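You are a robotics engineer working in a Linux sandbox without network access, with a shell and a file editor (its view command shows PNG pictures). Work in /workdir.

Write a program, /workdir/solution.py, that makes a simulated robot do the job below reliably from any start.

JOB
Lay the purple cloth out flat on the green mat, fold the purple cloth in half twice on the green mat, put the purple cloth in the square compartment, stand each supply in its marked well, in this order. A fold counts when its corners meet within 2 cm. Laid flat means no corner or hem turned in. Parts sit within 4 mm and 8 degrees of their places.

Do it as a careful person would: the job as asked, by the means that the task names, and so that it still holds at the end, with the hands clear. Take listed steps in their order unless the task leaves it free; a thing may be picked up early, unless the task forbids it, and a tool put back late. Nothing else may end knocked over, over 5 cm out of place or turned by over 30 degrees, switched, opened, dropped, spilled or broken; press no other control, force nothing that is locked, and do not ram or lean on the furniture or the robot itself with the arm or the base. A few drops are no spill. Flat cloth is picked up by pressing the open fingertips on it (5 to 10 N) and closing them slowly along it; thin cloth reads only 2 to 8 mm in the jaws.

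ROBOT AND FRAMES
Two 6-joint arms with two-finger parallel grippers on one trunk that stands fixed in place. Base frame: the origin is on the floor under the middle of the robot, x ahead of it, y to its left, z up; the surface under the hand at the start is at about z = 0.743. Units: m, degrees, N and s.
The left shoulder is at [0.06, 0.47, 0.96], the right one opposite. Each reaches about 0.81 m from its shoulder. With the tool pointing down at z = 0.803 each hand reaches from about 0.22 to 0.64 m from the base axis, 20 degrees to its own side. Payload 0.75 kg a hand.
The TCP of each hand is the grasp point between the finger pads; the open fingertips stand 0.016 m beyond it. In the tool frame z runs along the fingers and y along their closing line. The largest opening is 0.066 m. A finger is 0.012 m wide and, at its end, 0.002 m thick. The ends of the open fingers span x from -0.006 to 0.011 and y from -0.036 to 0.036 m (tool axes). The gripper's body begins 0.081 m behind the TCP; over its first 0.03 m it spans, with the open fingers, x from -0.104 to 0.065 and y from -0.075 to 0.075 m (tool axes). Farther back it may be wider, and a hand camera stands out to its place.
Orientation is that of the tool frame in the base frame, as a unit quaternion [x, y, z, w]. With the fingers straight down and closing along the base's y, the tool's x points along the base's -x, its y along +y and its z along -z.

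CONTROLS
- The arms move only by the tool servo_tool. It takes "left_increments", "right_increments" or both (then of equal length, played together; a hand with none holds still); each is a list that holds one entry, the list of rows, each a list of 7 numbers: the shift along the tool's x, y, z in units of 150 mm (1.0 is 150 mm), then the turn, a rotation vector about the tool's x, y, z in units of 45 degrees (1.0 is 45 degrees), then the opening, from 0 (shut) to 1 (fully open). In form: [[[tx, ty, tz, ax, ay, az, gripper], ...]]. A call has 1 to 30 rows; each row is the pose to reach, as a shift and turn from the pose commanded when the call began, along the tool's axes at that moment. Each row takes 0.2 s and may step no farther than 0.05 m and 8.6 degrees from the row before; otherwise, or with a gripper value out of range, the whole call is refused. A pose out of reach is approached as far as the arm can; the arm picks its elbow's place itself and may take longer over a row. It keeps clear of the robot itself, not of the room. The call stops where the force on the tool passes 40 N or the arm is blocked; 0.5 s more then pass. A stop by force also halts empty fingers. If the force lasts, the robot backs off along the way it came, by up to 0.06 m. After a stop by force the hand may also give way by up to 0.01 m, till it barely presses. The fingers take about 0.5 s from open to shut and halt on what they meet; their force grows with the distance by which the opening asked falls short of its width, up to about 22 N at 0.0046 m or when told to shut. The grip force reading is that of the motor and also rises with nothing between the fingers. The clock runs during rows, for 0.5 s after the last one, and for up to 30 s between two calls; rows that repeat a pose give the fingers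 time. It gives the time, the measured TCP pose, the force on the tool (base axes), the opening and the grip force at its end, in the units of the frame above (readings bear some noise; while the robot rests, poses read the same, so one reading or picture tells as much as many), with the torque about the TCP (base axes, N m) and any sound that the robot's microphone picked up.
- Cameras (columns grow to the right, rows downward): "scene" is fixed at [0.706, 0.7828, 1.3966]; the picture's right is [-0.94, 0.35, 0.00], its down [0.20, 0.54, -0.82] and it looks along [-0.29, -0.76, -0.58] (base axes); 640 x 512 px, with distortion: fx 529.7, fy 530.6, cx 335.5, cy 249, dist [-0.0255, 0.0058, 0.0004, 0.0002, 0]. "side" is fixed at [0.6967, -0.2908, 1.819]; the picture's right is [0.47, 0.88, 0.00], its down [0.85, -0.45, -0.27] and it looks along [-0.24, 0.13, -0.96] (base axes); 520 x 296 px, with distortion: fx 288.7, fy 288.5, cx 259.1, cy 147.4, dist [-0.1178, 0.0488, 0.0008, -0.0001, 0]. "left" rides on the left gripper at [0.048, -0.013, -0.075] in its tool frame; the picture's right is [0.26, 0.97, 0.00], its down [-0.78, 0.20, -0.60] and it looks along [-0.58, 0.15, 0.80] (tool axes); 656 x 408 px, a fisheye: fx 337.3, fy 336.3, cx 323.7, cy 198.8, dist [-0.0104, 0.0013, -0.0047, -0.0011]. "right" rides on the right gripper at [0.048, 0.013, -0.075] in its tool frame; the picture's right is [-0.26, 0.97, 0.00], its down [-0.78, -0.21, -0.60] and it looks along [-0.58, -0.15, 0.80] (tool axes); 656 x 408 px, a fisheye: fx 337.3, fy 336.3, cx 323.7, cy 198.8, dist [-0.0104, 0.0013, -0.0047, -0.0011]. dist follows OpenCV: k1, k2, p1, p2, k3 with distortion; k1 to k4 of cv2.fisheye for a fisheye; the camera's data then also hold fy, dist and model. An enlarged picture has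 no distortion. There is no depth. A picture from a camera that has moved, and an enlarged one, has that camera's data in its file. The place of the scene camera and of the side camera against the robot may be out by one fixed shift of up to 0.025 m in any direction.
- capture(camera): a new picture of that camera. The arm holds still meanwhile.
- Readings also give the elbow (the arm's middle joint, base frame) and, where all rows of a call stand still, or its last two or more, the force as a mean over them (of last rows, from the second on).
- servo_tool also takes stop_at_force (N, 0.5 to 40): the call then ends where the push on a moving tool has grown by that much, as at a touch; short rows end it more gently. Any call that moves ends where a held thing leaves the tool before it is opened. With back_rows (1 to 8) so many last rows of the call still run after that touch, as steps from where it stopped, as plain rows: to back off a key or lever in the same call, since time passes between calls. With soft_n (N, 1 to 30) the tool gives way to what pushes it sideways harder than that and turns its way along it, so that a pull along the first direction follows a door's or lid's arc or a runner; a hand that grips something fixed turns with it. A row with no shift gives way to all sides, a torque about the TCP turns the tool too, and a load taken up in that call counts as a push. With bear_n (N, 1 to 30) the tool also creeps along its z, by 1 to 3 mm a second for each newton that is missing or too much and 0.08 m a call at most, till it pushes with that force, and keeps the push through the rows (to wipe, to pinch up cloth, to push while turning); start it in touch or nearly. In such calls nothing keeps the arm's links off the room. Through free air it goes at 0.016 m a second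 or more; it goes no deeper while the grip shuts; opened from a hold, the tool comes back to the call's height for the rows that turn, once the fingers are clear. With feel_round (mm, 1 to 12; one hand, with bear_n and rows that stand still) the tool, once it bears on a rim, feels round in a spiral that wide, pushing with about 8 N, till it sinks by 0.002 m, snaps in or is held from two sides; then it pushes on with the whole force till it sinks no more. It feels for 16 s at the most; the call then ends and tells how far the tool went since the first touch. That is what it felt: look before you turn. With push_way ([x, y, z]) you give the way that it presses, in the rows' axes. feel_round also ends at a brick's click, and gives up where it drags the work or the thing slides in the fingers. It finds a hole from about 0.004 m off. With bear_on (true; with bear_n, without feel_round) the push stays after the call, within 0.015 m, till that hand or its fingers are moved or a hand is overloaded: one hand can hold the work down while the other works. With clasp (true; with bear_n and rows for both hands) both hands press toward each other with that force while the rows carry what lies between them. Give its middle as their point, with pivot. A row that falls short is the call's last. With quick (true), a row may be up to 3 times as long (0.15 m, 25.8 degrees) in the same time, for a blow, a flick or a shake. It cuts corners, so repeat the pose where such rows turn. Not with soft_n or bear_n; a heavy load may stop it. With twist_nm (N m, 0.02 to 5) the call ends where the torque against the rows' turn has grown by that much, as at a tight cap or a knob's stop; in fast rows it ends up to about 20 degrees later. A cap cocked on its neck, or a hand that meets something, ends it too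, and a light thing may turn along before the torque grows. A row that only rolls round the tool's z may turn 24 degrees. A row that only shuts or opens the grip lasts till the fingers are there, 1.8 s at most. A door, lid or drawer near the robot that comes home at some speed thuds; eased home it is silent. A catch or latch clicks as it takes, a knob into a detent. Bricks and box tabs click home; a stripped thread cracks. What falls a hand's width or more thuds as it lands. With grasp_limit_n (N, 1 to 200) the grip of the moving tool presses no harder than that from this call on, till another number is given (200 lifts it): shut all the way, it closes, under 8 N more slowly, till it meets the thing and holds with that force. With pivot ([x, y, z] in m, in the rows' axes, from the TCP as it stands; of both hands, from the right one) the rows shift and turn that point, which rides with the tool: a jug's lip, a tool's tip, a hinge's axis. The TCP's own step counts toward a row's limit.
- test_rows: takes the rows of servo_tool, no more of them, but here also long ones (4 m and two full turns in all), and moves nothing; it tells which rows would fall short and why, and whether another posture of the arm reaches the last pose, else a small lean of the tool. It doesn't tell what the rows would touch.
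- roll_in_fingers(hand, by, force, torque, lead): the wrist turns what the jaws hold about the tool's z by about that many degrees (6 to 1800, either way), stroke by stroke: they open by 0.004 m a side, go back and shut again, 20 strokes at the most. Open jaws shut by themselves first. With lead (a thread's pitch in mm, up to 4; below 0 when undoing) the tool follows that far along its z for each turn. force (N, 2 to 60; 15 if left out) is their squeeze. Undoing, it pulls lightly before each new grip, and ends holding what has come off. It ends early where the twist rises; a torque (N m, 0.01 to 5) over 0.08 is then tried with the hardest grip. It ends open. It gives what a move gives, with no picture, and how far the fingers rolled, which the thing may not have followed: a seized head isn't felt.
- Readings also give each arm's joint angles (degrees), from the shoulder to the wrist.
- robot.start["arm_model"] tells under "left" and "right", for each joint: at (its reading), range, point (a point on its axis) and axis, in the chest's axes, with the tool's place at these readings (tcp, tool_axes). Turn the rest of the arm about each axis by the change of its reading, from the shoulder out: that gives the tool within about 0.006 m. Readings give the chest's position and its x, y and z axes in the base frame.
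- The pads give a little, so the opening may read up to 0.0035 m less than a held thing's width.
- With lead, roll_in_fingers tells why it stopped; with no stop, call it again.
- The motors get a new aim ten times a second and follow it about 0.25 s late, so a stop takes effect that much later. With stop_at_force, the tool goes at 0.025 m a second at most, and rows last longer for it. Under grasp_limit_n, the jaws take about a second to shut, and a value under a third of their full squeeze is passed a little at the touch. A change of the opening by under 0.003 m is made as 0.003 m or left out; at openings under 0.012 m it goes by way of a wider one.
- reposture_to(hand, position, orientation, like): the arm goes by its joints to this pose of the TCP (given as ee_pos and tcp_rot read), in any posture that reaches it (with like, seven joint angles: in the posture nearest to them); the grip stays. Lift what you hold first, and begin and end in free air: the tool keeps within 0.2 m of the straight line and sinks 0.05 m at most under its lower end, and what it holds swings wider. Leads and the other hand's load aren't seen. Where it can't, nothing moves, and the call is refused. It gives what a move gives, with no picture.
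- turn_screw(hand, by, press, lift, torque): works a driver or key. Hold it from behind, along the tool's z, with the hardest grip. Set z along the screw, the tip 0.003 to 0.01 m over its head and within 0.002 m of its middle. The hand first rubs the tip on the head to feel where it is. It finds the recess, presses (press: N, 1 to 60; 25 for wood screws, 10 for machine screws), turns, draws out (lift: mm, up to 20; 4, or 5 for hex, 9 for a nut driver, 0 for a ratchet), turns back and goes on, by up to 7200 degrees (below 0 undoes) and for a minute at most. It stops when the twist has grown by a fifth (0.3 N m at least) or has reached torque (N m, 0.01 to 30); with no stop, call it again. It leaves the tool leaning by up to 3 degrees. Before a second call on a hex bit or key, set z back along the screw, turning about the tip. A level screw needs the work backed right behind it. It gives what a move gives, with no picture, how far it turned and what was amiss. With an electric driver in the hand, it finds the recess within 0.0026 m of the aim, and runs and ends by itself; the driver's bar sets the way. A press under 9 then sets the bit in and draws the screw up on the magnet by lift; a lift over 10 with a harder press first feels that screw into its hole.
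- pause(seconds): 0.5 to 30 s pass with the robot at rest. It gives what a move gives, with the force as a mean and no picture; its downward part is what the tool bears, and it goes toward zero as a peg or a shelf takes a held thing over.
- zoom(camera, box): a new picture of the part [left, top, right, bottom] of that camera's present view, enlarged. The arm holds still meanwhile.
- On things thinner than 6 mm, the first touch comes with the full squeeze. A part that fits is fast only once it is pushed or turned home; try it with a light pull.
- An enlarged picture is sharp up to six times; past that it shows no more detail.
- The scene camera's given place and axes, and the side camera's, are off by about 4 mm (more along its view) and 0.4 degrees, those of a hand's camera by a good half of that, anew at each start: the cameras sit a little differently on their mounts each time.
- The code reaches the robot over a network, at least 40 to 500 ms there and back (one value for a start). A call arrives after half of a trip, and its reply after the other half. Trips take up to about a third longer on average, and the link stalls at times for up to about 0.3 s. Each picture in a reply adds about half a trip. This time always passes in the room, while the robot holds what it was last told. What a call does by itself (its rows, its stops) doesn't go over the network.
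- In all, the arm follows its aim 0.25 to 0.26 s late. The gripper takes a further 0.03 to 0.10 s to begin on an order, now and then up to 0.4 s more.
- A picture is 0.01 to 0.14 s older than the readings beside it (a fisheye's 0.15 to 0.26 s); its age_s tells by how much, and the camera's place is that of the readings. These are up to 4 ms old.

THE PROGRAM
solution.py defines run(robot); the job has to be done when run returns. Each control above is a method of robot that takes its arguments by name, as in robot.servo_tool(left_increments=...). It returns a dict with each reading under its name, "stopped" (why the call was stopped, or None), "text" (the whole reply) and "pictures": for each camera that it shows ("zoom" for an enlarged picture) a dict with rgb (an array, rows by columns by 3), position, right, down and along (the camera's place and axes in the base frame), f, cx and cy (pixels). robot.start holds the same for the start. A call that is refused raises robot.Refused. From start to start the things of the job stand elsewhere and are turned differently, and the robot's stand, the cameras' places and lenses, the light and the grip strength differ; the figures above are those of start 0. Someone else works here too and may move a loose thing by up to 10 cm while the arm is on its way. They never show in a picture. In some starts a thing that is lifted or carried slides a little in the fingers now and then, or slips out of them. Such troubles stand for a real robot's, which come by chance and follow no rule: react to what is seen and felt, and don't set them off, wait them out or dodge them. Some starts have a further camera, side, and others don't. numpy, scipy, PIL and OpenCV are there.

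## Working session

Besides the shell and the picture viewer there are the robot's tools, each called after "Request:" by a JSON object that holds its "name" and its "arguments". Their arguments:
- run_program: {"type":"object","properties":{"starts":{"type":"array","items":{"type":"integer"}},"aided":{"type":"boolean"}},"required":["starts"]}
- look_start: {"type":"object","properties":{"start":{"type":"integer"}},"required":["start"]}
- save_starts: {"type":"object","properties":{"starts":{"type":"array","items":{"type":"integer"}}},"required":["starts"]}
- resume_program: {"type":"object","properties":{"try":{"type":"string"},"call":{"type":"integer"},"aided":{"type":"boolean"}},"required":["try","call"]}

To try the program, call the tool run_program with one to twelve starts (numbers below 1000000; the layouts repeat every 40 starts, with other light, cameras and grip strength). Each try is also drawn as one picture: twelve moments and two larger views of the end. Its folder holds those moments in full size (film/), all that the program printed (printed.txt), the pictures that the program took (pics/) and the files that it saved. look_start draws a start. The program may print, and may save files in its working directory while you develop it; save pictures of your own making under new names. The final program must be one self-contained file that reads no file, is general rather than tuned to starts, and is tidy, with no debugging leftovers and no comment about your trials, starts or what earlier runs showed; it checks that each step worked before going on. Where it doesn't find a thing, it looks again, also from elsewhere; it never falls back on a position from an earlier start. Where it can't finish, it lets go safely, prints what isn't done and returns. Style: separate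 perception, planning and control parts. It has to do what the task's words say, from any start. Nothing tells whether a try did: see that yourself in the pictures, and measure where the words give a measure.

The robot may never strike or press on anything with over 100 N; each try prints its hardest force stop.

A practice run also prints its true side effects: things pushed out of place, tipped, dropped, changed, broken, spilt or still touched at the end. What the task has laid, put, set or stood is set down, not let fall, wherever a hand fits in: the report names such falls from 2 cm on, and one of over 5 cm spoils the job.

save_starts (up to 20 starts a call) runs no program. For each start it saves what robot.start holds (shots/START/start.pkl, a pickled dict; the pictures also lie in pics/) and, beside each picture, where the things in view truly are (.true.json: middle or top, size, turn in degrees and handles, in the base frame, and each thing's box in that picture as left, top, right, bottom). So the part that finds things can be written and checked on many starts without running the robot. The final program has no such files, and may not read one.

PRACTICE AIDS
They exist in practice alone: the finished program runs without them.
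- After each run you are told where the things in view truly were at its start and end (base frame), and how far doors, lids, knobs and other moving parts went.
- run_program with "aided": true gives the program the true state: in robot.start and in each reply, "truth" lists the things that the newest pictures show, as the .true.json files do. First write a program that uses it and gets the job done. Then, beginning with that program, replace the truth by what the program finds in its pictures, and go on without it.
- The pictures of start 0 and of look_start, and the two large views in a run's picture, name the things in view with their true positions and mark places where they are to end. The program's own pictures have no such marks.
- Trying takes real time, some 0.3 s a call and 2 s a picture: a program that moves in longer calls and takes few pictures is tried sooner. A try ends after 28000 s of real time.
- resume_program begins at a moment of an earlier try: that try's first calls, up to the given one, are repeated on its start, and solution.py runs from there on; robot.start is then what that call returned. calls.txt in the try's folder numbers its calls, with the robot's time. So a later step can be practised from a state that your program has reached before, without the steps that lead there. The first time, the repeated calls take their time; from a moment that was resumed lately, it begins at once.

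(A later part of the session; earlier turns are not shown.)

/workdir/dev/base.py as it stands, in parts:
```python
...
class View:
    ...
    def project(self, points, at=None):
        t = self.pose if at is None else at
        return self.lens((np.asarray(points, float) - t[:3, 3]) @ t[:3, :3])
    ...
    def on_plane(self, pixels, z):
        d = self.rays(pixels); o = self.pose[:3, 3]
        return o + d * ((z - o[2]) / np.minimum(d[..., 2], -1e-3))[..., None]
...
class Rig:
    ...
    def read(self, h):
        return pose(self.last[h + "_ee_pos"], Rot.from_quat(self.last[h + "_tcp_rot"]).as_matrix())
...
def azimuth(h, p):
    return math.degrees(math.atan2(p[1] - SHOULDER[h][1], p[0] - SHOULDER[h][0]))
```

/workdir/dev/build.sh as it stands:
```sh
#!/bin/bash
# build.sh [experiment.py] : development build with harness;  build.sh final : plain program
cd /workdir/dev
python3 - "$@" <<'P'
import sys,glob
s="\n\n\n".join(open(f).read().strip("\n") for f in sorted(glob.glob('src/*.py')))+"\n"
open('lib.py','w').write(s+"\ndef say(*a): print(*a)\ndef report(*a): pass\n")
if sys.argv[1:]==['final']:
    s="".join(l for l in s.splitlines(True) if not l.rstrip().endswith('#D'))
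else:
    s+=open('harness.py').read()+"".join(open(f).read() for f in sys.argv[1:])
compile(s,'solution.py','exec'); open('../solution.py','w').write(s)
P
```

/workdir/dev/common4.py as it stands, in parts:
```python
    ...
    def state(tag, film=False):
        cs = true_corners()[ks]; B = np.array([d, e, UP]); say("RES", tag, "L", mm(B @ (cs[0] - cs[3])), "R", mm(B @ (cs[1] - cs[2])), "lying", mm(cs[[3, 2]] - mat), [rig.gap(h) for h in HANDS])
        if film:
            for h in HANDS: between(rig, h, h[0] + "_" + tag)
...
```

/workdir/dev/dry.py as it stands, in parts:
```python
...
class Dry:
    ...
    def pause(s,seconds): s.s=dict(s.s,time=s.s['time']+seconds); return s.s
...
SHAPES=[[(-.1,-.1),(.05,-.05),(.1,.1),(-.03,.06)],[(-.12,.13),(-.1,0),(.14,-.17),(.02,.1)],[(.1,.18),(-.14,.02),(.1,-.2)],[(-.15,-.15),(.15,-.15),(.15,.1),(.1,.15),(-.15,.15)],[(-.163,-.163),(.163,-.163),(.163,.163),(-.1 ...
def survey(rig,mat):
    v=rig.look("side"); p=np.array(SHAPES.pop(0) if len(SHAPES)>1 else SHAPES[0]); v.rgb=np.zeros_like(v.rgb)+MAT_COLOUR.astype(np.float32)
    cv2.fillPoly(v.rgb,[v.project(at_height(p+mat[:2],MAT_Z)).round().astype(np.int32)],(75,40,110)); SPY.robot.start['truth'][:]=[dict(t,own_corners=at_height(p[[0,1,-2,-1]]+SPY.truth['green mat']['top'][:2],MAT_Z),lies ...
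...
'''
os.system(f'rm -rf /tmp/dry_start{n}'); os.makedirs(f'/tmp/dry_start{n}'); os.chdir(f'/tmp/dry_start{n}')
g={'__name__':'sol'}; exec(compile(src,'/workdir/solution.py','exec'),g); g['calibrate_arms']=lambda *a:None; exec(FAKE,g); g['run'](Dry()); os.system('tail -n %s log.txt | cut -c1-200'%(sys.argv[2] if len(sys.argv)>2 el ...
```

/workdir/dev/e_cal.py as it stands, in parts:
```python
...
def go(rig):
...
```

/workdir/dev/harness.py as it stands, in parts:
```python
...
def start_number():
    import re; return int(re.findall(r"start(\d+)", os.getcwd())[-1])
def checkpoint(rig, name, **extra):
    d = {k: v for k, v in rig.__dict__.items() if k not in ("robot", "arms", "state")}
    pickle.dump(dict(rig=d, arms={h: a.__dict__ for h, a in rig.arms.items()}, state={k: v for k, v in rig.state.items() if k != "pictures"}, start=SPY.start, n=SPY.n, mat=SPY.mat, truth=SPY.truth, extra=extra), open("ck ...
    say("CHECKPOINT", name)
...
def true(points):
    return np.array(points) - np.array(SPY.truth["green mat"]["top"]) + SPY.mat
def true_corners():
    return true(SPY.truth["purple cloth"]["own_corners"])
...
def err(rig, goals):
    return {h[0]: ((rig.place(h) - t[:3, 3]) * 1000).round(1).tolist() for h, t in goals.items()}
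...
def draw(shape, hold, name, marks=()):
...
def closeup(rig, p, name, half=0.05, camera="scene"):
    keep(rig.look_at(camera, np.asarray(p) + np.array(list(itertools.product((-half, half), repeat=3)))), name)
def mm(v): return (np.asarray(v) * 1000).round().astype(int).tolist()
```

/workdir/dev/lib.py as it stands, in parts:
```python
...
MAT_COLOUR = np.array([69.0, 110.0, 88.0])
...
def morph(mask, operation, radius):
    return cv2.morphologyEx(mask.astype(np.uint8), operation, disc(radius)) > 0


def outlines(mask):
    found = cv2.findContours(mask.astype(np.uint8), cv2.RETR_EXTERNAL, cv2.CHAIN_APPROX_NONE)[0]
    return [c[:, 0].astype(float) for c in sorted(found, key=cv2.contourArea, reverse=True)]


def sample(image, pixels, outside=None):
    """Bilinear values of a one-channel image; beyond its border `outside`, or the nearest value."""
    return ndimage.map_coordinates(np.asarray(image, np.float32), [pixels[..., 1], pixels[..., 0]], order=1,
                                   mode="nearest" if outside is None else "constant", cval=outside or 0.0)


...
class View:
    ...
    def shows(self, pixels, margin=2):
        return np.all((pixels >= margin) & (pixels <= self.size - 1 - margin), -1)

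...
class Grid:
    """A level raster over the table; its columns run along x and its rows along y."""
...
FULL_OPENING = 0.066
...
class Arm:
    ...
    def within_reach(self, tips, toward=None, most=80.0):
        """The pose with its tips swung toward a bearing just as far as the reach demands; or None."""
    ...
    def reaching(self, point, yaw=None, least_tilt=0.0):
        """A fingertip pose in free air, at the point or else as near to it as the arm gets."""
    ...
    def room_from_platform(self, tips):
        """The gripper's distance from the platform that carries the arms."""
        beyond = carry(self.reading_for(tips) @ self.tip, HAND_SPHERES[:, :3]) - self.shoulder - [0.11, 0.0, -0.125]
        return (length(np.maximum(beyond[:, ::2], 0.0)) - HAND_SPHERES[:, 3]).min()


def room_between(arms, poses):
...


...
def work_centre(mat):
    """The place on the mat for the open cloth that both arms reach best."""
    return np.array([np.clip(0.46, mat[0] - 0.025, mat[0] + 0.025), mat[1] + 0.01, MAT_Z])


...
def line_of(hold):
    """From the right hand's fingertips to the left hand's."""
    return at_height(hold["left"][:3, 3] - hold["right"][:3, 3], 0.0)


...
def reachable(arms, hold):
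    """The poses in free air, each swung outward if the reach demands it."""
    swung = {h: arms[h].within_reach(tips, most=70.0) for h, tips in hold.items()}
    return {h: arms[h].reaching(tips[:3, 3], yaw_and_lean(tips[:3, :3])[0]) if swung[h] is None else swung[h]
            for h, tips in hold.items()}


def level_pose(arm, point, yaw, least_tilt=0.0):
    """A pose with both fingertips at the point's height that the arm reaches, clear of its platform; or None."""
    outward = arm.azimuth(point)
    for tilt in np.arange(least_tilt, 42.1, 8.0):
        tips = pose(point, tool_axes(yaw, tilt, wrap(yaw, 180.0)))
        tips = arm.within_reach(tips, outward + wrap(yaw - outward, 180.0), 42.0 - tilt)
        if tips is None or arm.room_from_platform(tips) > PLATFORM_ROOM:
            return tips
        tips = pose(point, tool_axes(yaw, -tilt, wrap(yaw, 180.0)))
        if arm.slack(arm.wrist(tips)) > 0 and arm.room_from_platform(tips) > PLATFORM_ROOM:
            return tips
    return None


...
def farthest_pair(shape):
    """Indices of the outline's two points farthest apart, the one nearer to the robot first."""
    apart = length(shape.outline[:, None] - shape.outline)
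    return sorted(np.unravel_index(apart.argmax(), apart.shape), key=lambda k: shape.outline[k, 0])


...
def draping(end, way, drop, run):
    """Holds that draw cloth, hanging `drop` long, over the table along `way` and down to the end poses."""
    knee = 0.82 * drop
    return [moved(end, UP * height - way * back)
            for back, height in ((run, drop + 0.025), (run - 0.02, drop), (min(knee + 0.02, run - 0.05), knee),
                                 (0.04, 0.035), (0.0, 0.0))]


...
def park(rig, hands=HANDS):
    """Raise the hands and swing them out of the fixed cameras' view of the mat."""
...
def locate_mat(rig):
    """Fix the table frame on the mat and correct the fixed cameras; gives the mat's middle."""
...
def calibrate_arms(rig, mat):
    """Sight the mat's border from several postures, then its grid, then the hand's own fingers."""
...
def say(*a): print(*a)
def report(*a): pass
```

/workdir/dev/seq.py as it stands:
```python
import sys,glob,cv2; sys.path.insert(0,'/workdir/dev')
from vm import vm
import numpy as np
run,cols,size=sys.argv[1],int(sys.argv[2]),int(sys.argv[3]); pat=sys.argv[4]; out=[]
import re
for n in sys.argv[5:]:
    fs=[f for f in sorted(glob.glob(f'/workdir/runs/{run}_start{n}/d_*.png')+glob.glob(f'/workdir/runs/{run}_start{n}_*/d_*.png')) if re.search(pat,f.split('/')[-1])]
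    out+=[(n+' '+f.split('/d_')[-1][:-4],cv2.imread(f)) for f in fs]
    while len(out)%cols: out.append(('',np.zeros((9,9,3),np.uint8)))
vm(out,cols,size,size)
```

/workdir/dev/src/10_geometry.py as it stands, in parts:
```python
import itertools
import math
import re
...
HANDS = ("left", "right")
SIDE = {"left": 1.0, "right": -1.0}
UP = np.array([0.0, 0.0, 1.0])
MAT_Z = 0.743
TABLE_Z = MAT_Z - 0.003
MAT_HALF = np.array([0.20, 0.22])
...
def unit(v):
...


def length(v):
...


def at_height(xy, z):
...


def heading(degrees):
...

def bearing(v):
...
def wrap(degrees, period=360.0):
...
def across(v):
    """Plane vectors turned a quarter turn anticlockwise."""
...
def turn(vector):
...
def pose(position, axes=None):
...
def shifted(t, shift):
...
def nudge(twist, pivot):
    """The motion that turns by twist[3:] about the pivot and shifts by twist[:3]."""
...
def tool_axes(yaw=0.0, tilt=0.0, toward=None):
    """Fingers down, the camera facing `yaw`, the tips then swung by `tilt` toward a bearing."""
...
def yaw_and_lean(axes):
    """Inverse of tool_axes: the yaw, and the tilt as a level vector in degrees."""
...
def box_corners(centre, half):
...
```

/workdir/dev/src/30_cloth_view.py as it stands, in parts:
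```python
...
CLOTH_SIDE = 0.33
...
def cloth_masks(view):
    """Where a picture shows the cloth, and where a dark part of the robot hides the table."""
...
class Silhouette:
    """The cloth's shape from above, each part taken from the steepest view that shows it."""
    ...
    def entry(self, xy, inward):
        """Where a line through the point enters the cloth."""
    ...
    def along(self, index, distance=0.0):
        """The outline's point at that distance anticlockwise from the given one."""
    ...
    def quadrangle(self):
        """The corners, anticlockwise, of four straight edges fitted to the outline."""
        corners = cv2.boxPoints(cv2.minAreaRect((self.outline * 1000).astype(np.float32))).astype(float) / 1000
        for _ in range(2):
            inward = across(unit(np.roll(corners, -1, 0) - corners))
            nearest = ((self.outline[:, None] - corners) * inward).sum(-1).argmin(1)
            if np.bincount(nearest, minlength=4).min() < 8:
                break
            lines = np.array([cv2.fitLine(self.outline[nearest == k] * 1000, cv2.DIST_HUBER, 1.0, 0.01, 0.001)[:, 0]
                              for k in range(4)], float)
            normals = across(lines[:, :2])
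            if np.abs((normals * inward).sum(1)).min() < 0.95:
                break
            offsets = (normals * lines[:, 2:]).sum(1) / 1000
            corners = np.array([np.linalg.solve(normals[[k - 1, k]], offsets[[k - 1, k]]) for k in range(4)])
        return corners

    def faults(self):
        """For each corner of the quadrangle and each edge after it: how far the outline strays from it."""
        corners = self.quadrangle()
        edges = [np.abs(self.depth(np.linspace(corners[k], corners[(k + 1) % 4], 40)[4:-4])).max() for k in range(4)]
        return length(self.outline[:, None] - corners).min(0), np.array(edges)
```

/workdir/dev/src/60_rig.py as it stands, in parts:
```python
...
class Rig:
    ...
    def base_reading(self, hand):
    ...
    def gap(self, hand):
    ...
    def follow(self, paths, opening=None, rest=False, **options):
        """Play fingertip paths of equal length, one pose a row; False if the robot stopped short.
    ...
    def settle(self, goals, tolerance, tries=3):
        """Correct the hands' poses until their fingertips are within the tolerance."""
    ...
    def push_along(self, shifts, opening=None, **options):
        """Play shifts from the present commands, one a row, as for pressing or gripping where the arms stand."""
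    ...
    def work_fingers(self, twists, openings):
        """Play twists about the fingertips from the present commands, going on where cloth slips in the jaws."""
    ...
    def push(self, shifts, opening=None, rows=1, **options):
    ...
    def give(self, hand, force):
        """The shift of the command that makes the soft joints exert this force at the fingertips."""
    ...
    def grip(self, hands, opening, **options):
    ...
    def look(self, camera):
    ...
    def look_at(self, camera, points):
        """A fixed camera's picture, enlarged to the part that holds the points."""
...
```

```bash
cd /workdir/dev; mkdir -p old; cp -r src old/src_0730; mv a*.py e[1-9].py e1[0-4].py e_cal.py t[1-5].py base.py cal.pkl common*.py seq.py old/
cat >> src/30_cloth_view.py <<'E'

    def agrees_with(self, view, point):
        """Whether a hand's picture shows the cloth round the point where this silhouette has it."""
        places = Grid(point, 0.07, 0.003).xy.reshape(-1, 2)
        pixels = view.project(at_height(places, point[2] + 0.003))
        cloth, hidden = (sample(mask, pixels) > 0.5 for mask in cloth_masks(view))
        depth = self.depth(places)
        telling = view.shows(pixels) & ~hidden & (np.abs(depth) > 0.012)
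        return (cloth != (depth > 0))[telling].sum() <= 0.2 * telling.sum()


def edge_offset(view, point, inward, reach=0.03):
    """How far from the point, along `inward`, a hand's picture has the cloth's edge; or None."""
    cloth, hidden = cloth_masks(view)
    steps, found = np.arange(-reach, reach, 0.0005), []
    for aside in np.linspace(-0.006, 0.006, 5):
        pixels = view.project(point + aside * np.cross(inward, UP) + steps[:, None] * inward)
        first = (sample(cloth, pixels, 0.0) > 0.5).argmax()
        if first > 3 and sample(hidden, pixels[first - 3:first], 1.0).max() < 0.5:
            found.append(steps[first])
    return np.median(found) if found else None


def corner_ahead(view, point, ahead, aside):
    """The cloth's corner that lies farthest ahead of the point and to one side, from a hand's picture; or None."""
    cloth, hidden = cloth_masks(view)
    pixels = np.vstack([np.zeros((0, 2))] + [loop for loop in outlines(cloth) if len(loop) > 60])
    offsets = view.on_plane(pixels, point[2]) - point
    near = (offsets @ ahead > 0.008) & (length(offsets) < 0.17)
    if not near.any():
        return None
    best = np.where(near, offsets @ (ahead + aside), -1.0).argmax()
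    clear = view.shows(pixels[best], 4) and sample(morph(hidden, cv2.MORPH_DILATE, 3), pixels[[best]])[0] < 0.5
    return point + offsets[best] if clear else None
E
python3 - <<'E'
s=open('src/30_cloth_view.py').read()
s=s.replace('''        """The corners, anticlockwise, of four straight edges fitted to the outline."""''','''        """The corners of four straight edges fitted to the outline: near left, near right, far right, far left."""''')
s=s.replace('''offsets[[k - 1, k]]) for k in range(4)])
        return corners
''','''offsets[[k - 1, k]]) for k in range(4)])
        return np.roll(corners, -int(unit(np.roll(corners, -1, 0) - corners)[:, 1].argmin()), 0)

    def sides(self):
        corners = self.quadrangle()
        return length(np.roll(corners, -1, 0) - corners)
''')
open('src/30_cloth_view.py','w').write(s)
s=open('src/10_geometry.py').read().replace("import itertools\n","import collections\nimport itertools\n"); open('src/10_geometry.py','w').write(s)
E
cat > src/50_cloth_plan.py <<'E'
# ======================================================================================
# Planning: holds on the cloth and the ways to lay it
# ======================================================================================
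# A hold is a dict from hand to fingertip pose.
#
# In a nip one fingertip presses on the cloth `bite` inside its edge, and the other sweeps up to it along
# `way`: the hem then stands up flat between the jaws. `tips` is the level pose with the tips on the edge.
Nip = collections.namedtuple("Nip", "tips way bite layers")

NIP_BITE = 0.019
FLAP = 0.012
CORNER_INSET = 0.017
HAND_ROOM = 0.02
PLATFORM_ROOM = 0.006
MOST_ROLL = 150.0
FARTHEST_HANG = 0.72


def work_centre(mat):
    """The place on the mat for the open cloth that both arms reach best."""
    return np.array([np.clip(0.46, mat[0] - 0.022, mat[0] + 0.026), mat[1] + 0.02, MAT_Z])


def middle_of(hold):
    return np.mean([tips[:3, 3] for tips in hold.values()], 0)


def line_of(hold):
    """From the right hand's fingertips to the left hand's."""
    return at_height(hold["left"][:3, 3] - hold["right"][:3, 3], 0.0)


def moved(hold, shift):
    return {h: shifted(tips, shift) for h, tips in hold.items()}


def placed(hold, middle, swing):
    """The hold moved to a new middle and turned by so many degrees."""
    move = nudge(np.append(middle - middle_of(hold), UP * math.radians(swing)), middle_of(hold))
    return {h: move @ tips for h, tips in hold.items()}


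def widened(hold, extra):
    return {h: shifted(tips, SIDE[h] * unit(line_of(hold)) * extra / 2) for h, tips in hold.items()}


def reachable(arms, hold):
    """The poses in free air, each swung outward if the reach demands it."""
    swung = {h: arms[h].within_reach(tips, most=70.0) for h, tips in hold.items()}
    return {h: arms[h].reaching(tips[:3, 3], yaw_and_lean(tips[:3, :3])[0]) if swung[h] is None else swung[h]
            for h, tips in hold.items()}


def level_pose(arm, point, yaw, least_tilt=0.0):
    """A pose with both fingertips at the point's height that the arm reaches, clear of its platform; or None."""
    outward = arm.azimuth(point)
    tips = arm.within_reach(pose(point, tool_axes(yaw, least_tilt)), outward + wrap(yaw - outward, 180.0),
                            43.0 - least_tilt)
    return tips if tips is not None and arm.room_from_platform(tips) > PLATFORM_ROOM else None


def nip_options(arm, point, inward, bite=NIP_BITE, layers=1, least_tilt=0.0):
    """(cost, nip) for a point on the cloth's edge, the most upright and square to the edge first."""
    options = []
    for quarter, skew in itertools.product((90, -90), (0, 10, -10, 20, -20, 32, -32, 46, -46, 65, -65)):
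        way, outward = heading(bearing(inward) + skew), arm.azimuth(point)
        depth = bite / math.cos(math.radians(min(abs(skew), 40)))
        roll = abs(wrap(bearing(way) + quarter - outward))
        if roll < MOST_ROLL:
            farthest = point + way * (depth if way @ heading(outward) > 0 else 0.3 * depth)
            tips = level_pose(arm, farthest, bearing(way) + quarter, least_tilt)
            if tips is not None:
                tilt = length(yaw_and_lean(tips[:3, :3])[1])
                options.append(((skew / 28) ** 2 + (tilt / 30) ** 2 + roll / 600,
                                Nip(pose(point, tips[:3, :3]), way, depth, layers)))
    return sorted(options, key=lambda option: option[0])


def closed(nips):
    """The hold in which the nips end."""
    return {h: shifted(nip.tips, nip.way * nip.bite) for h, nip in nips.items()}


def best_pair(arms, options, room=HAND_ROOM):
    """The cheapest nips for both hands that keep them clear of each other; or None."""
    for pair in sorted(itertools.product(*options), key=lambda pair: pair[0][0] + pair[1][0]):
        nips = {h: nip for h, (_, nip) in zip(HANDS, pair)}
        if min(room_between(arms, hold) for hold in (closed(nips), {h: n.tips for h, n in nips.items()})) > room:
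            return nips
    return None


def edge_options(arm, shape, index, distance, bite, z=MAT_Z):
    """Nip options at that distance along the outline from one of its points."""
    inward = across(unit(shape.along(index, distance + 0.014) - shape.along(index, distance - 0.014)))
    return nip_options(arm, at_height(shape.along(index, distance), z), inward, bite)


def single_nip(arms, shape, index, bite, hands=HANDS, z=MAT_Z):
    """The better hand's nip beside a tip of the outline; or None."""
    options = [(cost - 2 * SIDE[h] * shape.outline[index, 1], {h: nip}) for h in hands for sense in (1, -1)
               for cost, nip in edge_options(arms[h], shape, index, sense * bite, bite, z)[:1]]
    return min(options, key=lambda option: option[0])[1] if options else None


def double_nip(arms, shape, spots, bite):
    """Nips at two spots (a tip's index and a distance from it), and each hand's yaw for the taut edge; or None."""
    spots = sorted(spots, key=lambda spot: -shape.along(*spot)[1])
    runs = {h: bearing(shape.along(k, d + 0.02 * np.sign(d)) - shape.along(k, d - 0.014 * np.sign(d)))
            for h, (k, d) in zip(HANDS, spots)}
    nips = best_pair(arms, [edge_options(arms[h], shape, *spot, bite) for h, spot in zip(HANDS, spots)])
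    if nips is None:
        return None
    return nips, {h: -90 * SIDE[h] * np.sign(-nip.tips[:3, 0] @ heading(runs[h])) for h, nip in nips.items()}


def likely_hems(shape):
    """(log odds, first, last) that the outline runs along one hem between two of its tips, the likeliest first."""
    angles, found = shape.angles(0.016), []
    for pair in itertools.combinations(shape.tips(), 2):
        spots = shape.outline[list(pair)]
        chord, normal = length(spots[1] - spots[0]) / CLOTH_SIDE, across(unit(spots[1] - spots[0]))
        bulge, ends = min((np.abs((shape.stretch(*ends) - spots[0]) @ normal).max(), ends)
                          for ends in (pair, pair[::-1]))
        blunt = np.maximum(angles[list(pair)] - 95, 0).sum()
        found.append((24 * abs((shape.centre - spots[0]) @ normal) - 5 * bulge - 0.038 * blunt - 0.7
                      - 4 * max(0.93 - chord, 0) - 28 * max(chord - 1.02, 0.5 - chord, 0), *ends))
    return sorted(found, reverse=True)


def farthest_pair(shape):
    """Indices of the outline's two points farthest apart, the one nearer to the robot first."""
    apart = length(shape.outline[:, None] - shape.outline)
    return sorted(np.unravel_index(apart.argmax(), apart.shape), key=lambda k: shape.outline[k, 0])


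def squared_up(arms, hold, yaws, middle, share):
    """The hold moved to a new middle, and turned by that share toward lying along y with the given yaws."""
    poses = placed(hold, middle, share * wrap(90 - bearing(line_of(hold))))
    for h, tips in hold.items():
        outward = arms[h].azimuth(tips[:3, 3])
        yaw = outward + wrap(yaw_and_lean(tips[:3, :3])[0] - outward)
        poses[h] = pose(poses[h][:3, 3], tool_axes(yaw + share * (yaws[h] - yaw)))
    return poses


def draping(end, way, drop, run):
    """Holds that draw cloth, hanging `drop` long, over the table along `way` and down to the end poses."""
    knee = 0.82 * drop
    return [moved(end, UP * height - way * back)
            for back, height in ((run, drop + 0.025), (run - 0.02, drop), (min(knee + 0.02, run - 0.05), knee),
                                 (0.04, 0.035), (0.0, 0.0))]


def end_options(arm, corner, other, inward, inset=CORNER_INSET, **kind):
    """Nip options on the edge between two corners, beside the first."""
    return nip_options(arm, at_height(corner + inset * unit(other - corner), MAT_Z), inward, **kind)
E
cat > src/75_cloth_moves.py <<'E'
# ======================================================================================
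# Control: handling the cloth
# ======================================================================================

EMPTY_GAP = 0.0007
PRESS_FORCE = 8.0
GATHERED_GAP = 0.008
TAUT_FORCE = 3.5
FINGER_STEP = {1: 0.00045, 2: 0.0014}


def survey(rig, centre, half=MAT_HALF + 0.04, hands=HANDS, z=MAT_Z + 0.002):
    """The cloth's silhouette round a place; without the overhead camera the hands' cameras help out."""
    views = [rig.look_at(camera, at_height(box_corners(centre, half), MAT_Z)) for camera in rig.fixed]
    if "side" not in rig.fixed:
        aside = 0.16 + 0.10 * (len(hands) - 1)
        rig.go({h: [rig.arms[h].reaching(centre + [-0.03, aside * SIDE[h], 0.36], -90 * SIDE[h])] for h in hands},
               opening=FULL_OPENING, rest=True)
        views += [rig.look(h) for h in hands]
    return Silhouette(views, centre, z=z)


def holding(rig, hands):
    return all(rig.gap(h) > EMPTY_GAP for h in hands)


def travel(rig, holds, **options):
    """Pass through a list of holds in free air."""
    holds = [reachable(rig.arms, hold) for hold in holds]
    return rig.go({h: [hold[h] for hold in holds] for h in holds[0]}, **options)


def touch(rig, hold, force):
    """Come to rest just above the poses, then press the fingertips on the table."""
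    hover = reachable(rig.arms, moved(hold, UP * 0.012))
    rig.settle(hover, 0.0015, 2)
    if not rig.follow({h: [shifted(t, UP * 0.004), shifted(t, rig.give(h, -UP * force / 2))] for h, t in hold.items()}):
        return False
    for _ in range(2):
        excess = {h: rig.force(h) - UP * force for h in hold}
        shifts = {h: rig.give(h, 0.6 * np.clip(f, -7, 7)) for h, f in excess.items() if length(f / [4, 4, 2]) > 1}
        if shifts and not rig.push(shifts):
            return False
    say("  force", err(rig, hold), [rig.force(h).round(1) for h in hold], "level", [round(float(rig.tips(h)[2, 1]) * 57.3, 1) for h in hold])  #D
    return True


def nip_roll(nip, opening):
    """The turn that keeps the sweeping fingertip on the table while the other one stands on the cloth."""
    return np.cross(nip.way, UP) * FINGER_STEP[nip.layers] / max(opening, 0.01)


def take(rig, nips, shape, force=PRESS_FORCE):
    """Check the cloth's edge from close by, nip it and lift it a little; gives the hold, or None."""
    opening = max(nip.bite for nip in nips.values()) + 0.008
    hold = {h: pose(nip.tips[:3, 3] + nip.way * (nip.bite - opening / 2), turn(nip_roll(nip, opening)) @ nip.tips[:3, :3])
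            for h, nip in nips.items()}
    if not travel(rig, [moved(hold, UP * 0.09), moved(hold, UP * 0.035)], opening=opening, rest=True):
        return None
    for h, nip in nips.items():
        view = rig.look(h)
        if not shape.agrees_with(view, nip.tips[:3, 3]):
            say("RES DISAGREE", h)  #D
            if 0:  #D
                return None
        offset = edge_offset(view, nip.tips[:3, 3] + UP * 0.002 * nip.layers, nip.way)
        say("  edge", h, offset and mm(offset))  #D
        hold[h] = shifted(hold[h], nip.way * np.clip(offset or 0.0, -0.015, 0.015))
    if not touch(rig, hold, force):
        return None
    widths = np.linspace(opening, GATHERED_GAP, 7)[1:]
    rig.work_fingers({h: [np.append(nip.way * (opening - w) / 2, nip_roll(nip, w) - nip_roll(nip, opening))
                          for w in widths] for h, nip in nips.items()}, widths)
    rig.work_fingers({h: [np.append(nip.way * 0.003 + rig.give(h, UP * force * ease), np.zeros(3))
                          for ease in (0.3, 0.5, 0.7, 1.0)] for h, nip in nips.items()}, [GATHERED_GAP, 0.0, 0.0, 0.0])
    hold = {h: pose(hold[h][:3, 3] + nip.way * opening / 2, nip.tips[:3, :3]) for h, nip in nips.items()}
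    travel(rig, [moved(hold, UP * 0.04)], opening=0.0, pace=0.014)
    say("RES nipped", [(h[0], round(rig.gap(h) * 1000, 1), mm(n.bite), round(length(yaw_and_lean(n.tips[:3, :3])[1])), mm((true_corners()[length(true_corners() - rig.place(h)).argsort()[:n.layers]] - rig.place(h)) @ np.array([np.cross(n.way, UP), n.way, UP]).T)) for h, n in nips.items()])  #D
    return hold


def let_go(rig, hold, outward, opening=0.026):
    """Open the jaws while moving on just above the table, so that the flaps in them are laid outward."""
    holds = [reachable(rig.arms, {h: shifted(t, outward[h] * d) for h, t in hold.items()})
             for d in (0.004, 0.008, 0.013, 0.022, 0.036)]
    rig.follow({h: [step[h] for step in holds] for h in hold}, np.array([0.3, 0.6, 1.0]) * opening)


def put_back(rig, hold, nips):
    """Give up a hold where it was taken."""
    back = {h: shifted(t, UP * 0.006 - nips[h].way * 0.006) for h, t in hold.items()}
    travel(rig, [back], pace=0.02)
    let_go(rig, back, {h: -nips[h].way for h in hold})


def pick_up(rig, nips, shape):
    """A hold with cloth in every hand; or else None, with the hands parked."""
    hold = take(rig, nips, shape)
    if hold and holding(rig, hold):
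        return hold
    if hold:
        put_back(rig, hold, nips)
    park(rig)
    return None


def tension(rig):
    line = unit(rig.base_reading("left")[:3, 3] - rig.base_reading("right")[:3, 3])
    return line @ np.subtract(rig.state["right_force"], rig.state["left_force"]) / 2


def stretch(rig, hold, widest=0.41):
    """Draw the hands apart until the cloth between them is just taut; gives the width gained."""
    extra = 0.0
    while tension(rig) < TAUT_FORCE and length(line_of(hold)) + extra < widest and holding(rig, hold):
        extra += 0.016
        travel(rig, [widened(hold, extra)])
    say("RES  taut", round(length(line_of(hold)) + extra, 3), round(tension(rig), 1), [rig.gap(h) for h in hold])  #D
    return extra - np.clip(0.002 * (tension(rig) - 1.5), 0.0, 0.02)


def trail(rig, hand, mat):
    """Let the cloth hang from one hand, then draw it along the mat so that its lowest corner trails."""
    arm, side = rig.arms[hand], SIDE[hand]
    near, far = max(mat[0] - 0.17, 0.27), min(mat[0] + 0.19, 0.63)
    places = [at_height(rig.place(hand), max(rig.place(hand)[2] - MAT_Z, 0.10)), at_height(mat, 0.46),
              [near, mat[1] - 0.19 * side, 0.48], [near + 0.05, mat[1] + 0.02 * side, 0.32],
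              [far - 0.02, mat[1] + 0.18 * side, 0.035], [far, mat[1] + 0.19 * side, 0.008]]
    poses = [arm.reaching(np.add(place, UP * MAT_Z), -50 * side) for place in places]
    rig.go({hand: poses})
    let_go(rig, {hand: poses[-1]}, {hand: heading(35 * side)})
    park(rig)


def spread(rig, hold, yaws, mat):
    """Let the cloth hang taut between the hands and draw it down on the mat toward the robot."""
    drop, way = CLOTH_SIDE - FLAP, heading(180.0)
    last = work_centre(mat) + [FLAP - CLOTH_SIDE / 2, 0.0, 0.006]
    run = min(drop + 0.11, FARTHEST_HANG - last[0])
    start, first = middle_of(hold) + UP * 0.08, last - way * run + UP * (drop + 0.04)
    extra = max(0.23 - length(line_of(hold)), 0.0)
    rise = [widened(squared_up(rig.arms, hold, yaws, start + share * (first - start) + UP * lift, share), share * extra)
            for share, lift in ((0.5, 0.12), (1.0, 0.0))]
    travel(rig, [moved(hold, UP * 0.08)] + rise)
    end = moved(widened(rise[-1], stretch(rig, rise[-1])), last - first)
    travel(rig, draping(end, way, drop, run))
    say("laid", err(rig, end), round(tension(rig), 1), [rig.gap(h) for h in hold])  #D
    let_go(rig, end, {h: way for h in HANDS})
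    park(rig)


def iron(rig, shape, mat):
    """Press on two corners with shut fingers and drag the open cloth into place, which also smooths it."""
    corners, centre, inset = shape.quadrangle(), work_centre(mat), 0.02
    away = -1.0 if shape.centre[0] > centre[0] - 0.002 else 1.0
    starts = {}
    for h, (own, opposite, other) in zip(HANDS, ((0, 3, 1), (1, 2, 0)) if away < 0 else ((3, 0, 2), (2, 1, 3))):
        inward = unit(corners[opposite] - corners[own])
        edge = shape.entry(corners[own] + inset * unit(corners[other] - corners[own]), inward)
        starts[h] = at_height(edge + 0.012 * inward, MAT_Z)
    x = np.mean([start[0] for start in starts.values()])
    x += away * max(away * (centre[0] - x) + CLOTH_SIDE / 2 - 0.01, 0.018)
    width = max(length(starts["left"] - starts["right"]) + 0.002, CLOTH_SIDE - 2 * inset + 0.008)
    shifts = {h: np.array([x, centre[1] + SIDE[h] * width / 2, MAT_Z]) - starts[h] for h in HANDS}
    hold = {}
    for h, arm in rig.arms.items():
        for back in np.arange(0.0, 0.2, 0.005):
            place = starts[h] + shifts[h] + [-away * back, 0.0, 0.0]
            tips = arm.reaching(place, None if away > 0 else -10 * SIDE[h])
            hold[h] = shifted(tips, -shifts[h])
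            if length(tips[:3, 3] - place) < 0.001 and arm.room_from_platform(tips) > PLATFORM_ROOM:
                break
    hold = reachable(rig.arms, hold)
    if travel(rig, [moved(hold, UP * 0.08), moved(hold, UP * 0.012)], opening=0.0, rest=True) and touch(rig, hold, 5.0):
        rig.push_along({h: np.outer(np.linspace(0, 1, 7)[1:], shifts[h]) for h in HANDS})
    park(rig)


def fetch_heap(rig, mat, bite):
    """Bring the cloth from beside the mat onto it."""
    centre = mat + [0.08, 0.35, 0.0]
    shape = survey(rig, centre, 0.24, ["left"], MAT_Z)
    angles = shape.angles(0.02)
    for index in sorted(shape.tips(), key=lambda k: angles[k] / 2000 + 0.3 * shape.outline[k, 1]
                        - length(shape.outline[k] - shape.centre)):
        nips = single_nip(rig.arms, shape, index, bite, ["left"], TABLE_Z)
        if nips:
            break
    draw(shape, closed(nips), "heap")  #D
    if not pick_up(rig, nips, shape):
        return False
    rig.go({"left": [rig.arms["left"].reaching(at_height(shape.centre + [0.02, -0.05], MAT_Z + 0.44))]})
    trail(rig, "left", mat)
    return True


def is_open(shape):
    """Whether all four corners show, so that smoothing is all that is left to do."""
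    return shape.area > 0.88 * CLOTH_SIDE ** 2 and shape.sides().min() > 0.295 and shape.faults()[0].max() < 0.011


def is_flat(shape, mat, slack=0.0):
    corners, (blunt, wavy) = shape.quadrangle(), shape.faults()
    return (shape.sides().min() > 0.325 - slack and blunt.max() < 0.008 + slack and wavy.max() < 0.006 + slack
            and (np.abs(corners - mat[:2]) < MAT_HALF + 0.002 + slack).all())


def unfolding_moves(shape, last_move, last_area, inset):
    """Two-handed holds worth trying on this silhouette, the most promising first."""
    share, hems = shape.area / CLOTH_SIDE ** 2, likely_hems(shape)
    if share > 0.65:
        def merit(odds, first, last):
            chord = shape.outline[last] - shape.outline[first]
            was_held = last_move == "hem" and chord[1] < -0.8 * length(chord)
            return (0.3 * max(odds, 0.0) + 3 - 12 * max(0.98 - length(chord) / CLOTH_SIDE, 0) - was_held
                    - 0.5 * abs(unit(chord)[0]))
        hems = sorted(((merit(*hem), *hem[1:]) for hem in hems if hem[0] > -1.5), reverse=True)
    stuck = last_move == "hem" and shape.area < min(last_area * 1.1, 0.65 * CLOTH_SIDE ** 2)
    moves = [("hem", [(first, inset), (last, -inset)]) for odds, first, last in hems if odds > -0.3 and not stuck]
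    near, far = farthest_pair(shape)
    if last_move != "skew" and length(shape.outline[near] - shape.outline[far]) > 1.06 * CLOTH_SIDE:
        moves += [("skew", [(far, -sense * inset), (near, sense * 0.07)]) for sense in (1, -1)]
    if last_move == "skew":
        moves += [("hem", [(first, inset), (last, -inset)]) for odds, first, last in hems[:1] if odds > -1.0]
    return moves


def lay_flat(rig, mat):
    last_move, last_area, misses, ironed = "trail", 0.0, 0, 0
    for count in range(16):
        shape = survey(rig, mat)
        report("RES %d after %s: area %.2f" % (count, last_move, shape.area / CLOTH_SIDE ** 2))  #D
        if shape.area > 0.8 * CLOTH_SIDE ** 2: say("RES   faults", mm(shape.faults()), mm(shape.sides()))  #D
        if is_flat(shape, mat, 0.001 * ironed):
            draw(shape, {}, "flat")  #D
            return shape
        if is_open(shape) and ironed < 2:
            draw(shape, {}, "iron")  #D
            iron(rig, shape, mat)
            ironed += 1
            continue
        bite = NIP_BITE + 0.002 + 0.008 * (misses % 4)
        plans = ((move, double_nip(rig.arms, shape, spots, bite))
                 for move, spots in unfolding_moves(shape, last_move, last_area, bite - 0.002))
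        move, (nips, yaws) = next(((move, plan) for move, plan in plans if plan), ("trail", (None, None)))
        nips = nips or next(filter(None, (single_nip(rig.arms, shape, k, bite) for k in farthest_pair(shape))))
        draw(shape, closed(nips), move)  #D
        hold = pick_up(rig, nips, shape)
        if not hold:
            misses += 1
            continue
        last_move, last_area, misses, ironed = move, shape.area, 0, 0
        if yaws:
            spread(rig, hold, yaws, mat)
        else:
            trail(rig, *hold, mat)


def fold_over(rig, hold, way, hem, insets, layers):
    """Drag the far end of the held cloth to `hem`, then carry the held end over along `way` and lay it there.

    `insets` tells how far from its corner each hand holds, for the hands that go by the corners.
    """
    sense = np.sign(np.cross(UP, way) @ line_of(hold))
    swing = wrap(bearing(way) + 90 * sense - bearing(line_of(hold)))
    end = placed(hold, hem - way * FLAP, swing)
    stages = [moved(hold, UP * 0.07)] + [moved(end, UP * up - way * back) for back, up in ((0.19, 0.18), (0.14, 0.135))]
    for back, up, reach in ((0.065, 0.07, 0.06), (0.028, 0.038, 0.028)):
        travel(rig, stages + [moved(end, UP * up - way * back)], pace=0.025, rest=True)
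        if not holding(rig, hold):
            return False
        stages, views, line = [], {h: rig.look(h) for h in HANDS}, unit(line_of(end))
        z = MAT_Z + 0.002 * layers
        ahead = {h: edge_offset(views[h], at_height(end[h][:3, 3] + way * FLAP, z), -way, reach) for h in HANDS}
        seen = [a for a in ahead.values() if a is not None] or [0.0]
        goal = {h: shifted(end[h], -way * (seen[0] if ahead[h] is None else ahead[h])) for h in HANDS}
        corners = {h: corner_ahead(views[h], at_height(rig.place(h), z), way, SIDE[h] * line) for h in insets}
        aside = [(c - end[h][:3, 3]) @ line - SIDE[h] * insets[h] for h, c in corners.items() if c is not None]
        say("RES look", {h[0]: a and mm(a) for h, a in ahead.items()}, mm(aside), "corner err", [c is not None and mm(min(c - true_corners(), key=lambda v: length(v * [1, 1, 3]))) for c in corners.values()])  #D
        swing = wrap(bearing(line_of(goal)) - bearing(line))
        end = placed(end, middle_of(goal) + line * np.clip(np.mean(aside or 0.0), -reach, reach), swing)
        way = heading(bearing(way) + swing)
    end = moved(end, UP * (0.002 + 0.004 * layers))
    travel(rig, [moved(end, UP * 0.012 - way * 0.006), end], pace=0.02, rest=True)
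    report("RES laid %s" % err(rig, end))  #D
    held = holding(rig, hold)
    let_go(rig, end, {h: way for h in HANDS})
    park(rig)
    return held


def first_fold(rig, shape, mat):
    """Fold the near hem over to the far one."""
    left, right = shape.quadrangle()[:2]
    inward = across(unit(right - left))
    nips = best_pair(rig.arms, [end_options(rig.arms["left"], left, right, inward),
                                end_options(rig.arms["right"], right, left, inward)])
    hold = nips and pick_up(rig, nips, shape)
    hem = np.array([max(0.475, mat[0] - 0.005), mat[1] + 0.008, MAT_Z])
    return bool(hold) and fold_over(rig, hold, heading(-14.0), hem, {h: CORNER_INSET for h in HANDS}, 1)
E
cat > common.py <<'E'
def spread_of(cs): return mm(length(cs[:, None, :2] - cs[:, :2]).max())
def between(rig, h, name):
    v = rig.look(h); cv2.imwrite("d_%03d_%s.png" % (SPY.n, name), np.clip(v.rgb[:240, 170:490, ::-1] * 1.3, 0, 255).astype(np.uint8)); return v
def pairs():
    cs = true_corners(); p = min(([(0, 1), (2, 3)], [(0, 3), (1, 2)]), key=lambda p: sum(length(cs[a] - cs[b]) for a, b in p))
    return [mm((cs[a] - cs[b]) * np.sign(cs[a, 2] - cs[b, 2] + 1e-9)) for a, b in sorted(p, key=lambda k: -cs[k[0], 1])]
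def left_behind(view, point, way):
    cloth, hidden = cloth_masks(view); side = np.cross(way, UP)
    pts = np.array([at_height(point - way * s + side * l, MAT_Z + 0.002) for s in (0.002, 0.005, 0.008) for l in (-0.008, 0, 0.008)]); px = view.project(pts)
    return round(float(sample(cloth, px).mean()), 2)
def second_nips(rig, shape, bite=0.021, inset=0.02):
    q = shape.quadrangle(); inward = across(unit(q[2] - q[1]))
    right = [o for o in end_options(rig.arms["right"], q[2], q[1], inward, inset, bite=bite, layers=2) if o[0] < 0.3]
    for tilt in (26, 32, 38):
        nips = best_pair(rig.arms, [end_options(rig.arms["left"], q[1], q[2], inward, 0.018, bite=0.021, layers=2, least_tilt=tilt), right], 0.006)
        if nips: return nips
def carry_box(rig, mat, shape):
    q = shape.quadrangle(); inward = across(unit(q[2] - q[1])); box = true(SPY.truth["square compartment"]["top"]); box[2] = MAT_Z
    nips = {"right": nip_options(rig.arms["right"], at_height((q[1] + q[2]) / 2, MAT_Z), inward, 0.03, 2)[0][1]}
    hold = pick_up(rig, nips, shape)
    if not hold: return
    yaw = 90 * round((yaw_and_lean(hold["right"][:3, :3])[0] + 90 - bearing(inward)) / 90)
    legs = [{"right": pose(at_height(xy, MAT_Z + hz), tool_axes(yaw))} for xy, hz in (([box[0], -0.25], 0.06), (box + [0, -0.06, 0], 0.05), (box + [0, -0.08, 0], 0.03), (box + [0, -0.072, 0], 0.014))]
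    travel(rig, legs, pace=0.025); rig.grip(["right"], [0.03] * 2); park(rig, ["right"])
    draw(survey(rig, box, 0.16, ["right"]), {}, "box"); say("RES box", spread_of(true_corners()), mm(true(SPY.truth["purple cloth"]["centre"]) - box), mm(true_corners() - box))
E
cat > e15.py <<'E'
DEADLINE = 2700
def experiment(robot):
    n = start_number(); rng = np.random.default_rng(n); rig = Rig(robot); park(rig); SPY.mat = mat = locate_mat(rig); calibrate_arms(rig, mat); park(rig); checkpoint(rig, "cal")
    for bite in (0.022, 0.03, 0.038, 0.03):
        if fetch_heap(rig, mat, bite): break
    shape = lay_flat(rig, mat)
    if shape is None: return
    checkpoint(rig, "flat"); curl = n % 2
    if curl:
        q = shape.quadrangle(); o = end_options(rig.arms["right"], q[2], q[1], across(unit(q[2] - q[1])), 0.02); nips = {"right": o[0][1]}; hold = take(rig, nips, shape)
        travel(rig, [moved(hold, UP * 0.005 - nips["right"].way * 0.006)], pace=0.02); rig.grip(["right"], 0.016); park(rig); shape = survey(rig, mat); draw(shape, {}, "curled"); report("RES curled")
    for _ in range(3):
        if first_fold(rig, shape, mat): break
        shape = survey(rig, mat)
    shape = survey(rig, mat); draw(shape, {}, "F1"); checkpoint(rig, "F1"); say("RES fold1", pairs(), mm(shape.sides()), mm(shape.quadrangle() - mat[:2]))
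    if not curl:
        for spot in range(4):
            q = shape.quadrangle(); FINGER_STEP[2] = rng.choice([0.0, 0.0006, 0.0012, 0.0018]); force = rng.choice([7.0, 15.0]); nips = {}
            for h, a, b, s in ((("left", 3, 0, 0.02), ("right", 2, 3, 0.06)), (("left", 3, 0, 0.075), ("right", 2, 1, 0.085)), (("left", 3, 2, 0.06),), (("right", 2, 3, 0.115),))[spot]:
                inward = across(unit(q[b] - q[a])) * (1 if (b - a) % 4 == 1 else -1); nips[h] = end_options(rig.arms[h], q[a], q[b], inward, s, bite=rng.choice([0.018, 0.023]), layers=2)
            nips = best_pair(rig.arms, list(nips.values())) if len(nips) == 2 else {h: o[0][1] for h, o in nips.items()}
            if not nips: continue
            hold = take(rig, nips, shape, force)
            for h in hold: say("RES trial", h, spot, "step", FINGER_STEP[2], "F", force, "bite", mm(nips[h].bite), "gap", rig.gap(h), "behind", left_behind(between(rig, h, "T%s%d_%d_%d" % (h[0], FINGER_STEP[2] * 1e4, force, nips[h].bite * 1000)), hold[h][:3, 3], nips[h].way))
            put_back(rig, hold, nips); park(rig); shape = survey(rig, mat)
        say("RES after trials", pairs())
    for step, force in ((0.001, 12.0), (0.0016, 9.0), (0.0004, 12.0), (0.0012, 16.0), (0.001, 7.0)):
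        FINGER_STEP[2] = step; nips = second_nips(rig, shape)
        if not nips: say("RES no nips"); return
        hold = take(rig, nips, shape, force); z = np.sort(true_corners()[:, 2])[2] - rig.place("right")[2]
        say("RES second", step, force, "z", mm(z), "behind", [left_behind(between(rig, h, "S%s%d" % (h[0], z * 1000)), hold[h][:3, 3], nips[h].way) for h in HANDS])
        if holding(rig, hold) and z > -0.008: break
        put_back(rig, hold, nips); park(rig); shape = survey(rig, mat)
    else: return
    q = shape.quadrangle(); way = at_height(unit(q[0] + q[3] - q[1] - q[2]), 0); end = at_height((q[0] + q[3]) / 2, MAT_Z); hem = end - way * (end[1] - mat[1] - 0.03) / way[1]
    fold_over(rig, hold, way, hem, {"right": 0.02}, 2); shape = survey(rig, mat); draw(shape, {}, "F2"); cs = true_corners(); cs = cs[cs[:, 2].argsort()]; checkpoint(rig, "F2")
    say("RES fold2", spread_of(cs), mm(cs - at_height(cs.mean(0), MAT_Z)), mm(shape.sides())); closeup(rig, at_height(shape.centre, MAT_Z), "F2close", 0.09)
    carry_box(rig, mat, shape)
E
python3 - <<'E'
s=open('dry.py').read()
a=s.index("def survey(rig,mat):"); b=s.index("'''\nos.system")
s=s[:a]+'''def R(c,a,b,deg): return np.array([(-a,-b),(a,-b),(a,b),(-a,b)])@turn(UP*math.radians(deg))[:2,:2].T+c
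_survey=survey
def survey(rig,mat,*a):
    if a: return _survey(rig,mat,*a)
    v=rig.look("side"); p=np.array(SHAPES.pop(0) if len(SHAPES)>1 else SHAPES[0])+(work_centre(mat)-mat)[:2]*(FOLDS[0]==0); v.rgb=np.zeros_like(v.rgb)+MAT_COLOUR.astype(np.float32)
    cv2.fillPoly(v.rgb,[v.project(at_height(p+mat[:2],MAT_Z)).round().astype(np.int32)],(75,40,110)); SPY.robot.start['truth'][:]=[dict(t,own_corners=at_height(p[[0,1,-2,-1]]+SPY.truth['green mat']['top'][:2],MAT_Z+.05),lies_open=1) if t['name']=='purple cloth' else t for t in SPY.robot.start['truth']]; rig.pause(); return Silhouette([v],mat)
FOLDS=[0]; _fold=fold_over; _flat=is_flat
def is_flat(shape,mat,slack=0): return _flat(shape,mat,0.006) and slack>0
def fold_over(rig,hold,way,hem,*a):
    r=_fold(rig,hold,way,hem,*a); FOLDS[0]+=1; c=(hem-way*0.07-SPY.mat)[:2]
    SHAPES[:]=[R(c,.082,.165 if FOLDS[0]==1 else .082,-10)]; return r
'''+s[b:]
open('dry.py','w').write(s)
E
./build.sh common.py e15.py; for n in 0 5 9; do python3 dry.py $n 400 | grep -E "OVER|RES (nipped|[0-9]|no|box)|Error|line" | cut -c1-150 | sed 's/corners.*//; s/\[\[[^)]*//g'; echo; done
```

```text
[#16 16s r1] RES nipped [('l', 2.0, 22, 0, )]
[#23 32s r1] RES 0 after trail: area 0.18 open 1 
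[#32 44s r2] RES nipped [('r', 2.0, 21, 0, )]
[#38 58s r2] RES 1 after trail: area 0.29 open 1 
[#48 70s r2] RES nipped [('l', 2.0, 21, 0, ), ('r', 2.0, 25, 30, )]
[#61 89s r2] RES 2 after skew: area 0.44 open 1 
[#71 101s r3] RES nipped [('l', 2.0, 21, 19, ), ('r', 2.0, 21, 2, )]
[#87 123s r3] RES 3 after hem: area 0.82 open 1 
[#97 136s r4] RES nipped [('l', 2.0, 25, 38, ), ('r', 2.0, 21, 27, )]
[#114 159s r4] RES 4 after hem: area 1.00 open 1 
[#122 170s r4] RES 5 after hem: area 1.00 open 1 
[#132 182s r5] RES nipped [('l', 2.0, 19, 0, ), ('r', 2.0, 19, 0, )]
[#153 208s r6] RES nipped [('l', 2.0, 23, 0, ), ('r', 2.0, 18, 0, )]
[#170 226s r6] RES nipped [('l', 2.0, 18, 0, ), ('r', 2.0, 18, 0, )]
[#186 245s r7] RES nipped [('l', 2.0, 23, 12, )]
[#201 264s r7] RES nipped [('r', 2.0, 23, 13, )]
[#217 284s r8] RES nipped [('l', 2.0, 22, 38, ), ('r', 2.0, 21, 0, )]
[#240 309s r9] RES nipped [('r', 2.0, 30, 0, )]
[#245 317s r9] RES box 232 [53, 747, 19] 
OVERREACH right 0.6 t 203.1000000000002 [ 0.51 -0.11  0.75]
OVERREACH right 0.603 t 204.9000000000002 [ 0.51 -0.1   0.76]
OVERREACH right 0.603 t 206.3000000000002 [ 0.51 -0.1   0.81]
OVERREACH right 0.602 t 261.40000000000026 [ 0.51 -0.05  0.76]
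OVERREACH right 0.602 t 262.80000000000024 [ 0.51 -0.05  0.81]

[#16 16s r1] RES nipped [('l', 2.0, 22, 0, )]
[#23 31s r1] RES 0 after trail: area 0.20 open 1 
[#32 43s r1] RES nipped [('r', 2.0, 21, 0, )]
[#38 57s r1] RES 1 after trail: area 0.30 open 1 
[#48 69s r2] RES nipped [('l', 2.0, 21, 0, ), ('r', 2.0, 21, 0, )]
[#60 87s r2] RES 2 after skew: area 0.45 open 1 
[#70 99s r3] RES nipped [('l', 2.0, 21, 0, ), ('r', 2.0, 21, 0, )]
[#86 121s r3] RES 3 after hem: area 0.83 open 1 
[#96 133s r3] RES nipped [('l', 2.0, 21, 0, ), ('r', 2.0, 21, 0, )]
[#112 155s r4] RES 4 after hem: area 1.00 open 1 
[#120 166s r4] RES 5 after hem: area 1.00 open 1 
[#129 178s r4] RES nipped [('r', 2.0, 19, 0, )]
[#144 196s r4] RES nipped [('l', 2.0, 19, 0, ), ('r', 2.0, 19, 0, )]
[#165 222s r6] RES nipped [('l', 2.0, 25, 38, ), ('r', 2.0, 21, 0, )]
[#188 246s r6] RES nipped [('r', 2.0, 30, 0, )]
[#193 253s r7] RES box 232 [67, 681, 20] 

[#16 16s r1] RES nipped [('l', 2.0, 22, 0, )]
[#23 33s r1] RES 0 after trail: area 0.19 open 1 
[#32 45s r1] RES nipped [('r', 2.0, 21, 0, )]
[#38 59s r2] RES 1 after trail: area 0.30 open 1 
[#48 71s r2] RES nipped [('l', 2.0, 21, 0, ), ('r', 2.0, 21, 17, )]
[#61 90s r2] RES 2 after skew: area 0.44 open 1 
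[#71 103s r3] RES nipped [('l', 2.0, 21, 2, ), ('r', 2.0, 21, 0, )]
[#87 125s r3] RES 3 after hem: area 0.83 open 1 
[#97 137s r3] RES nipped [('l', 2.0, 21, 7, ), ('r', 2.0, 21, 24, )]
[#113 158s r4] RES 4 after hem: area 0.99 open 1 
[#121 169s r4] RES 5 after hem: area 0.99 open 1 
[#130 181s r4] RES nipped [('r', 2.0, 19, 13, )]
[#145 199s r5] RES nipped [('l', 2.0, 19, 0, ), ('r', 2.0, 19, 0, )]
[#166 226s r6] RES nipped [('l', 2.0, 22, 36, ), ('r', 2.0, 21, 0, )]
[#189 250s r7] RES nipped [('r', 2.0, 30, 0, )]
[#194 258s r7] RES box 232 [91, 710, 21] 
```

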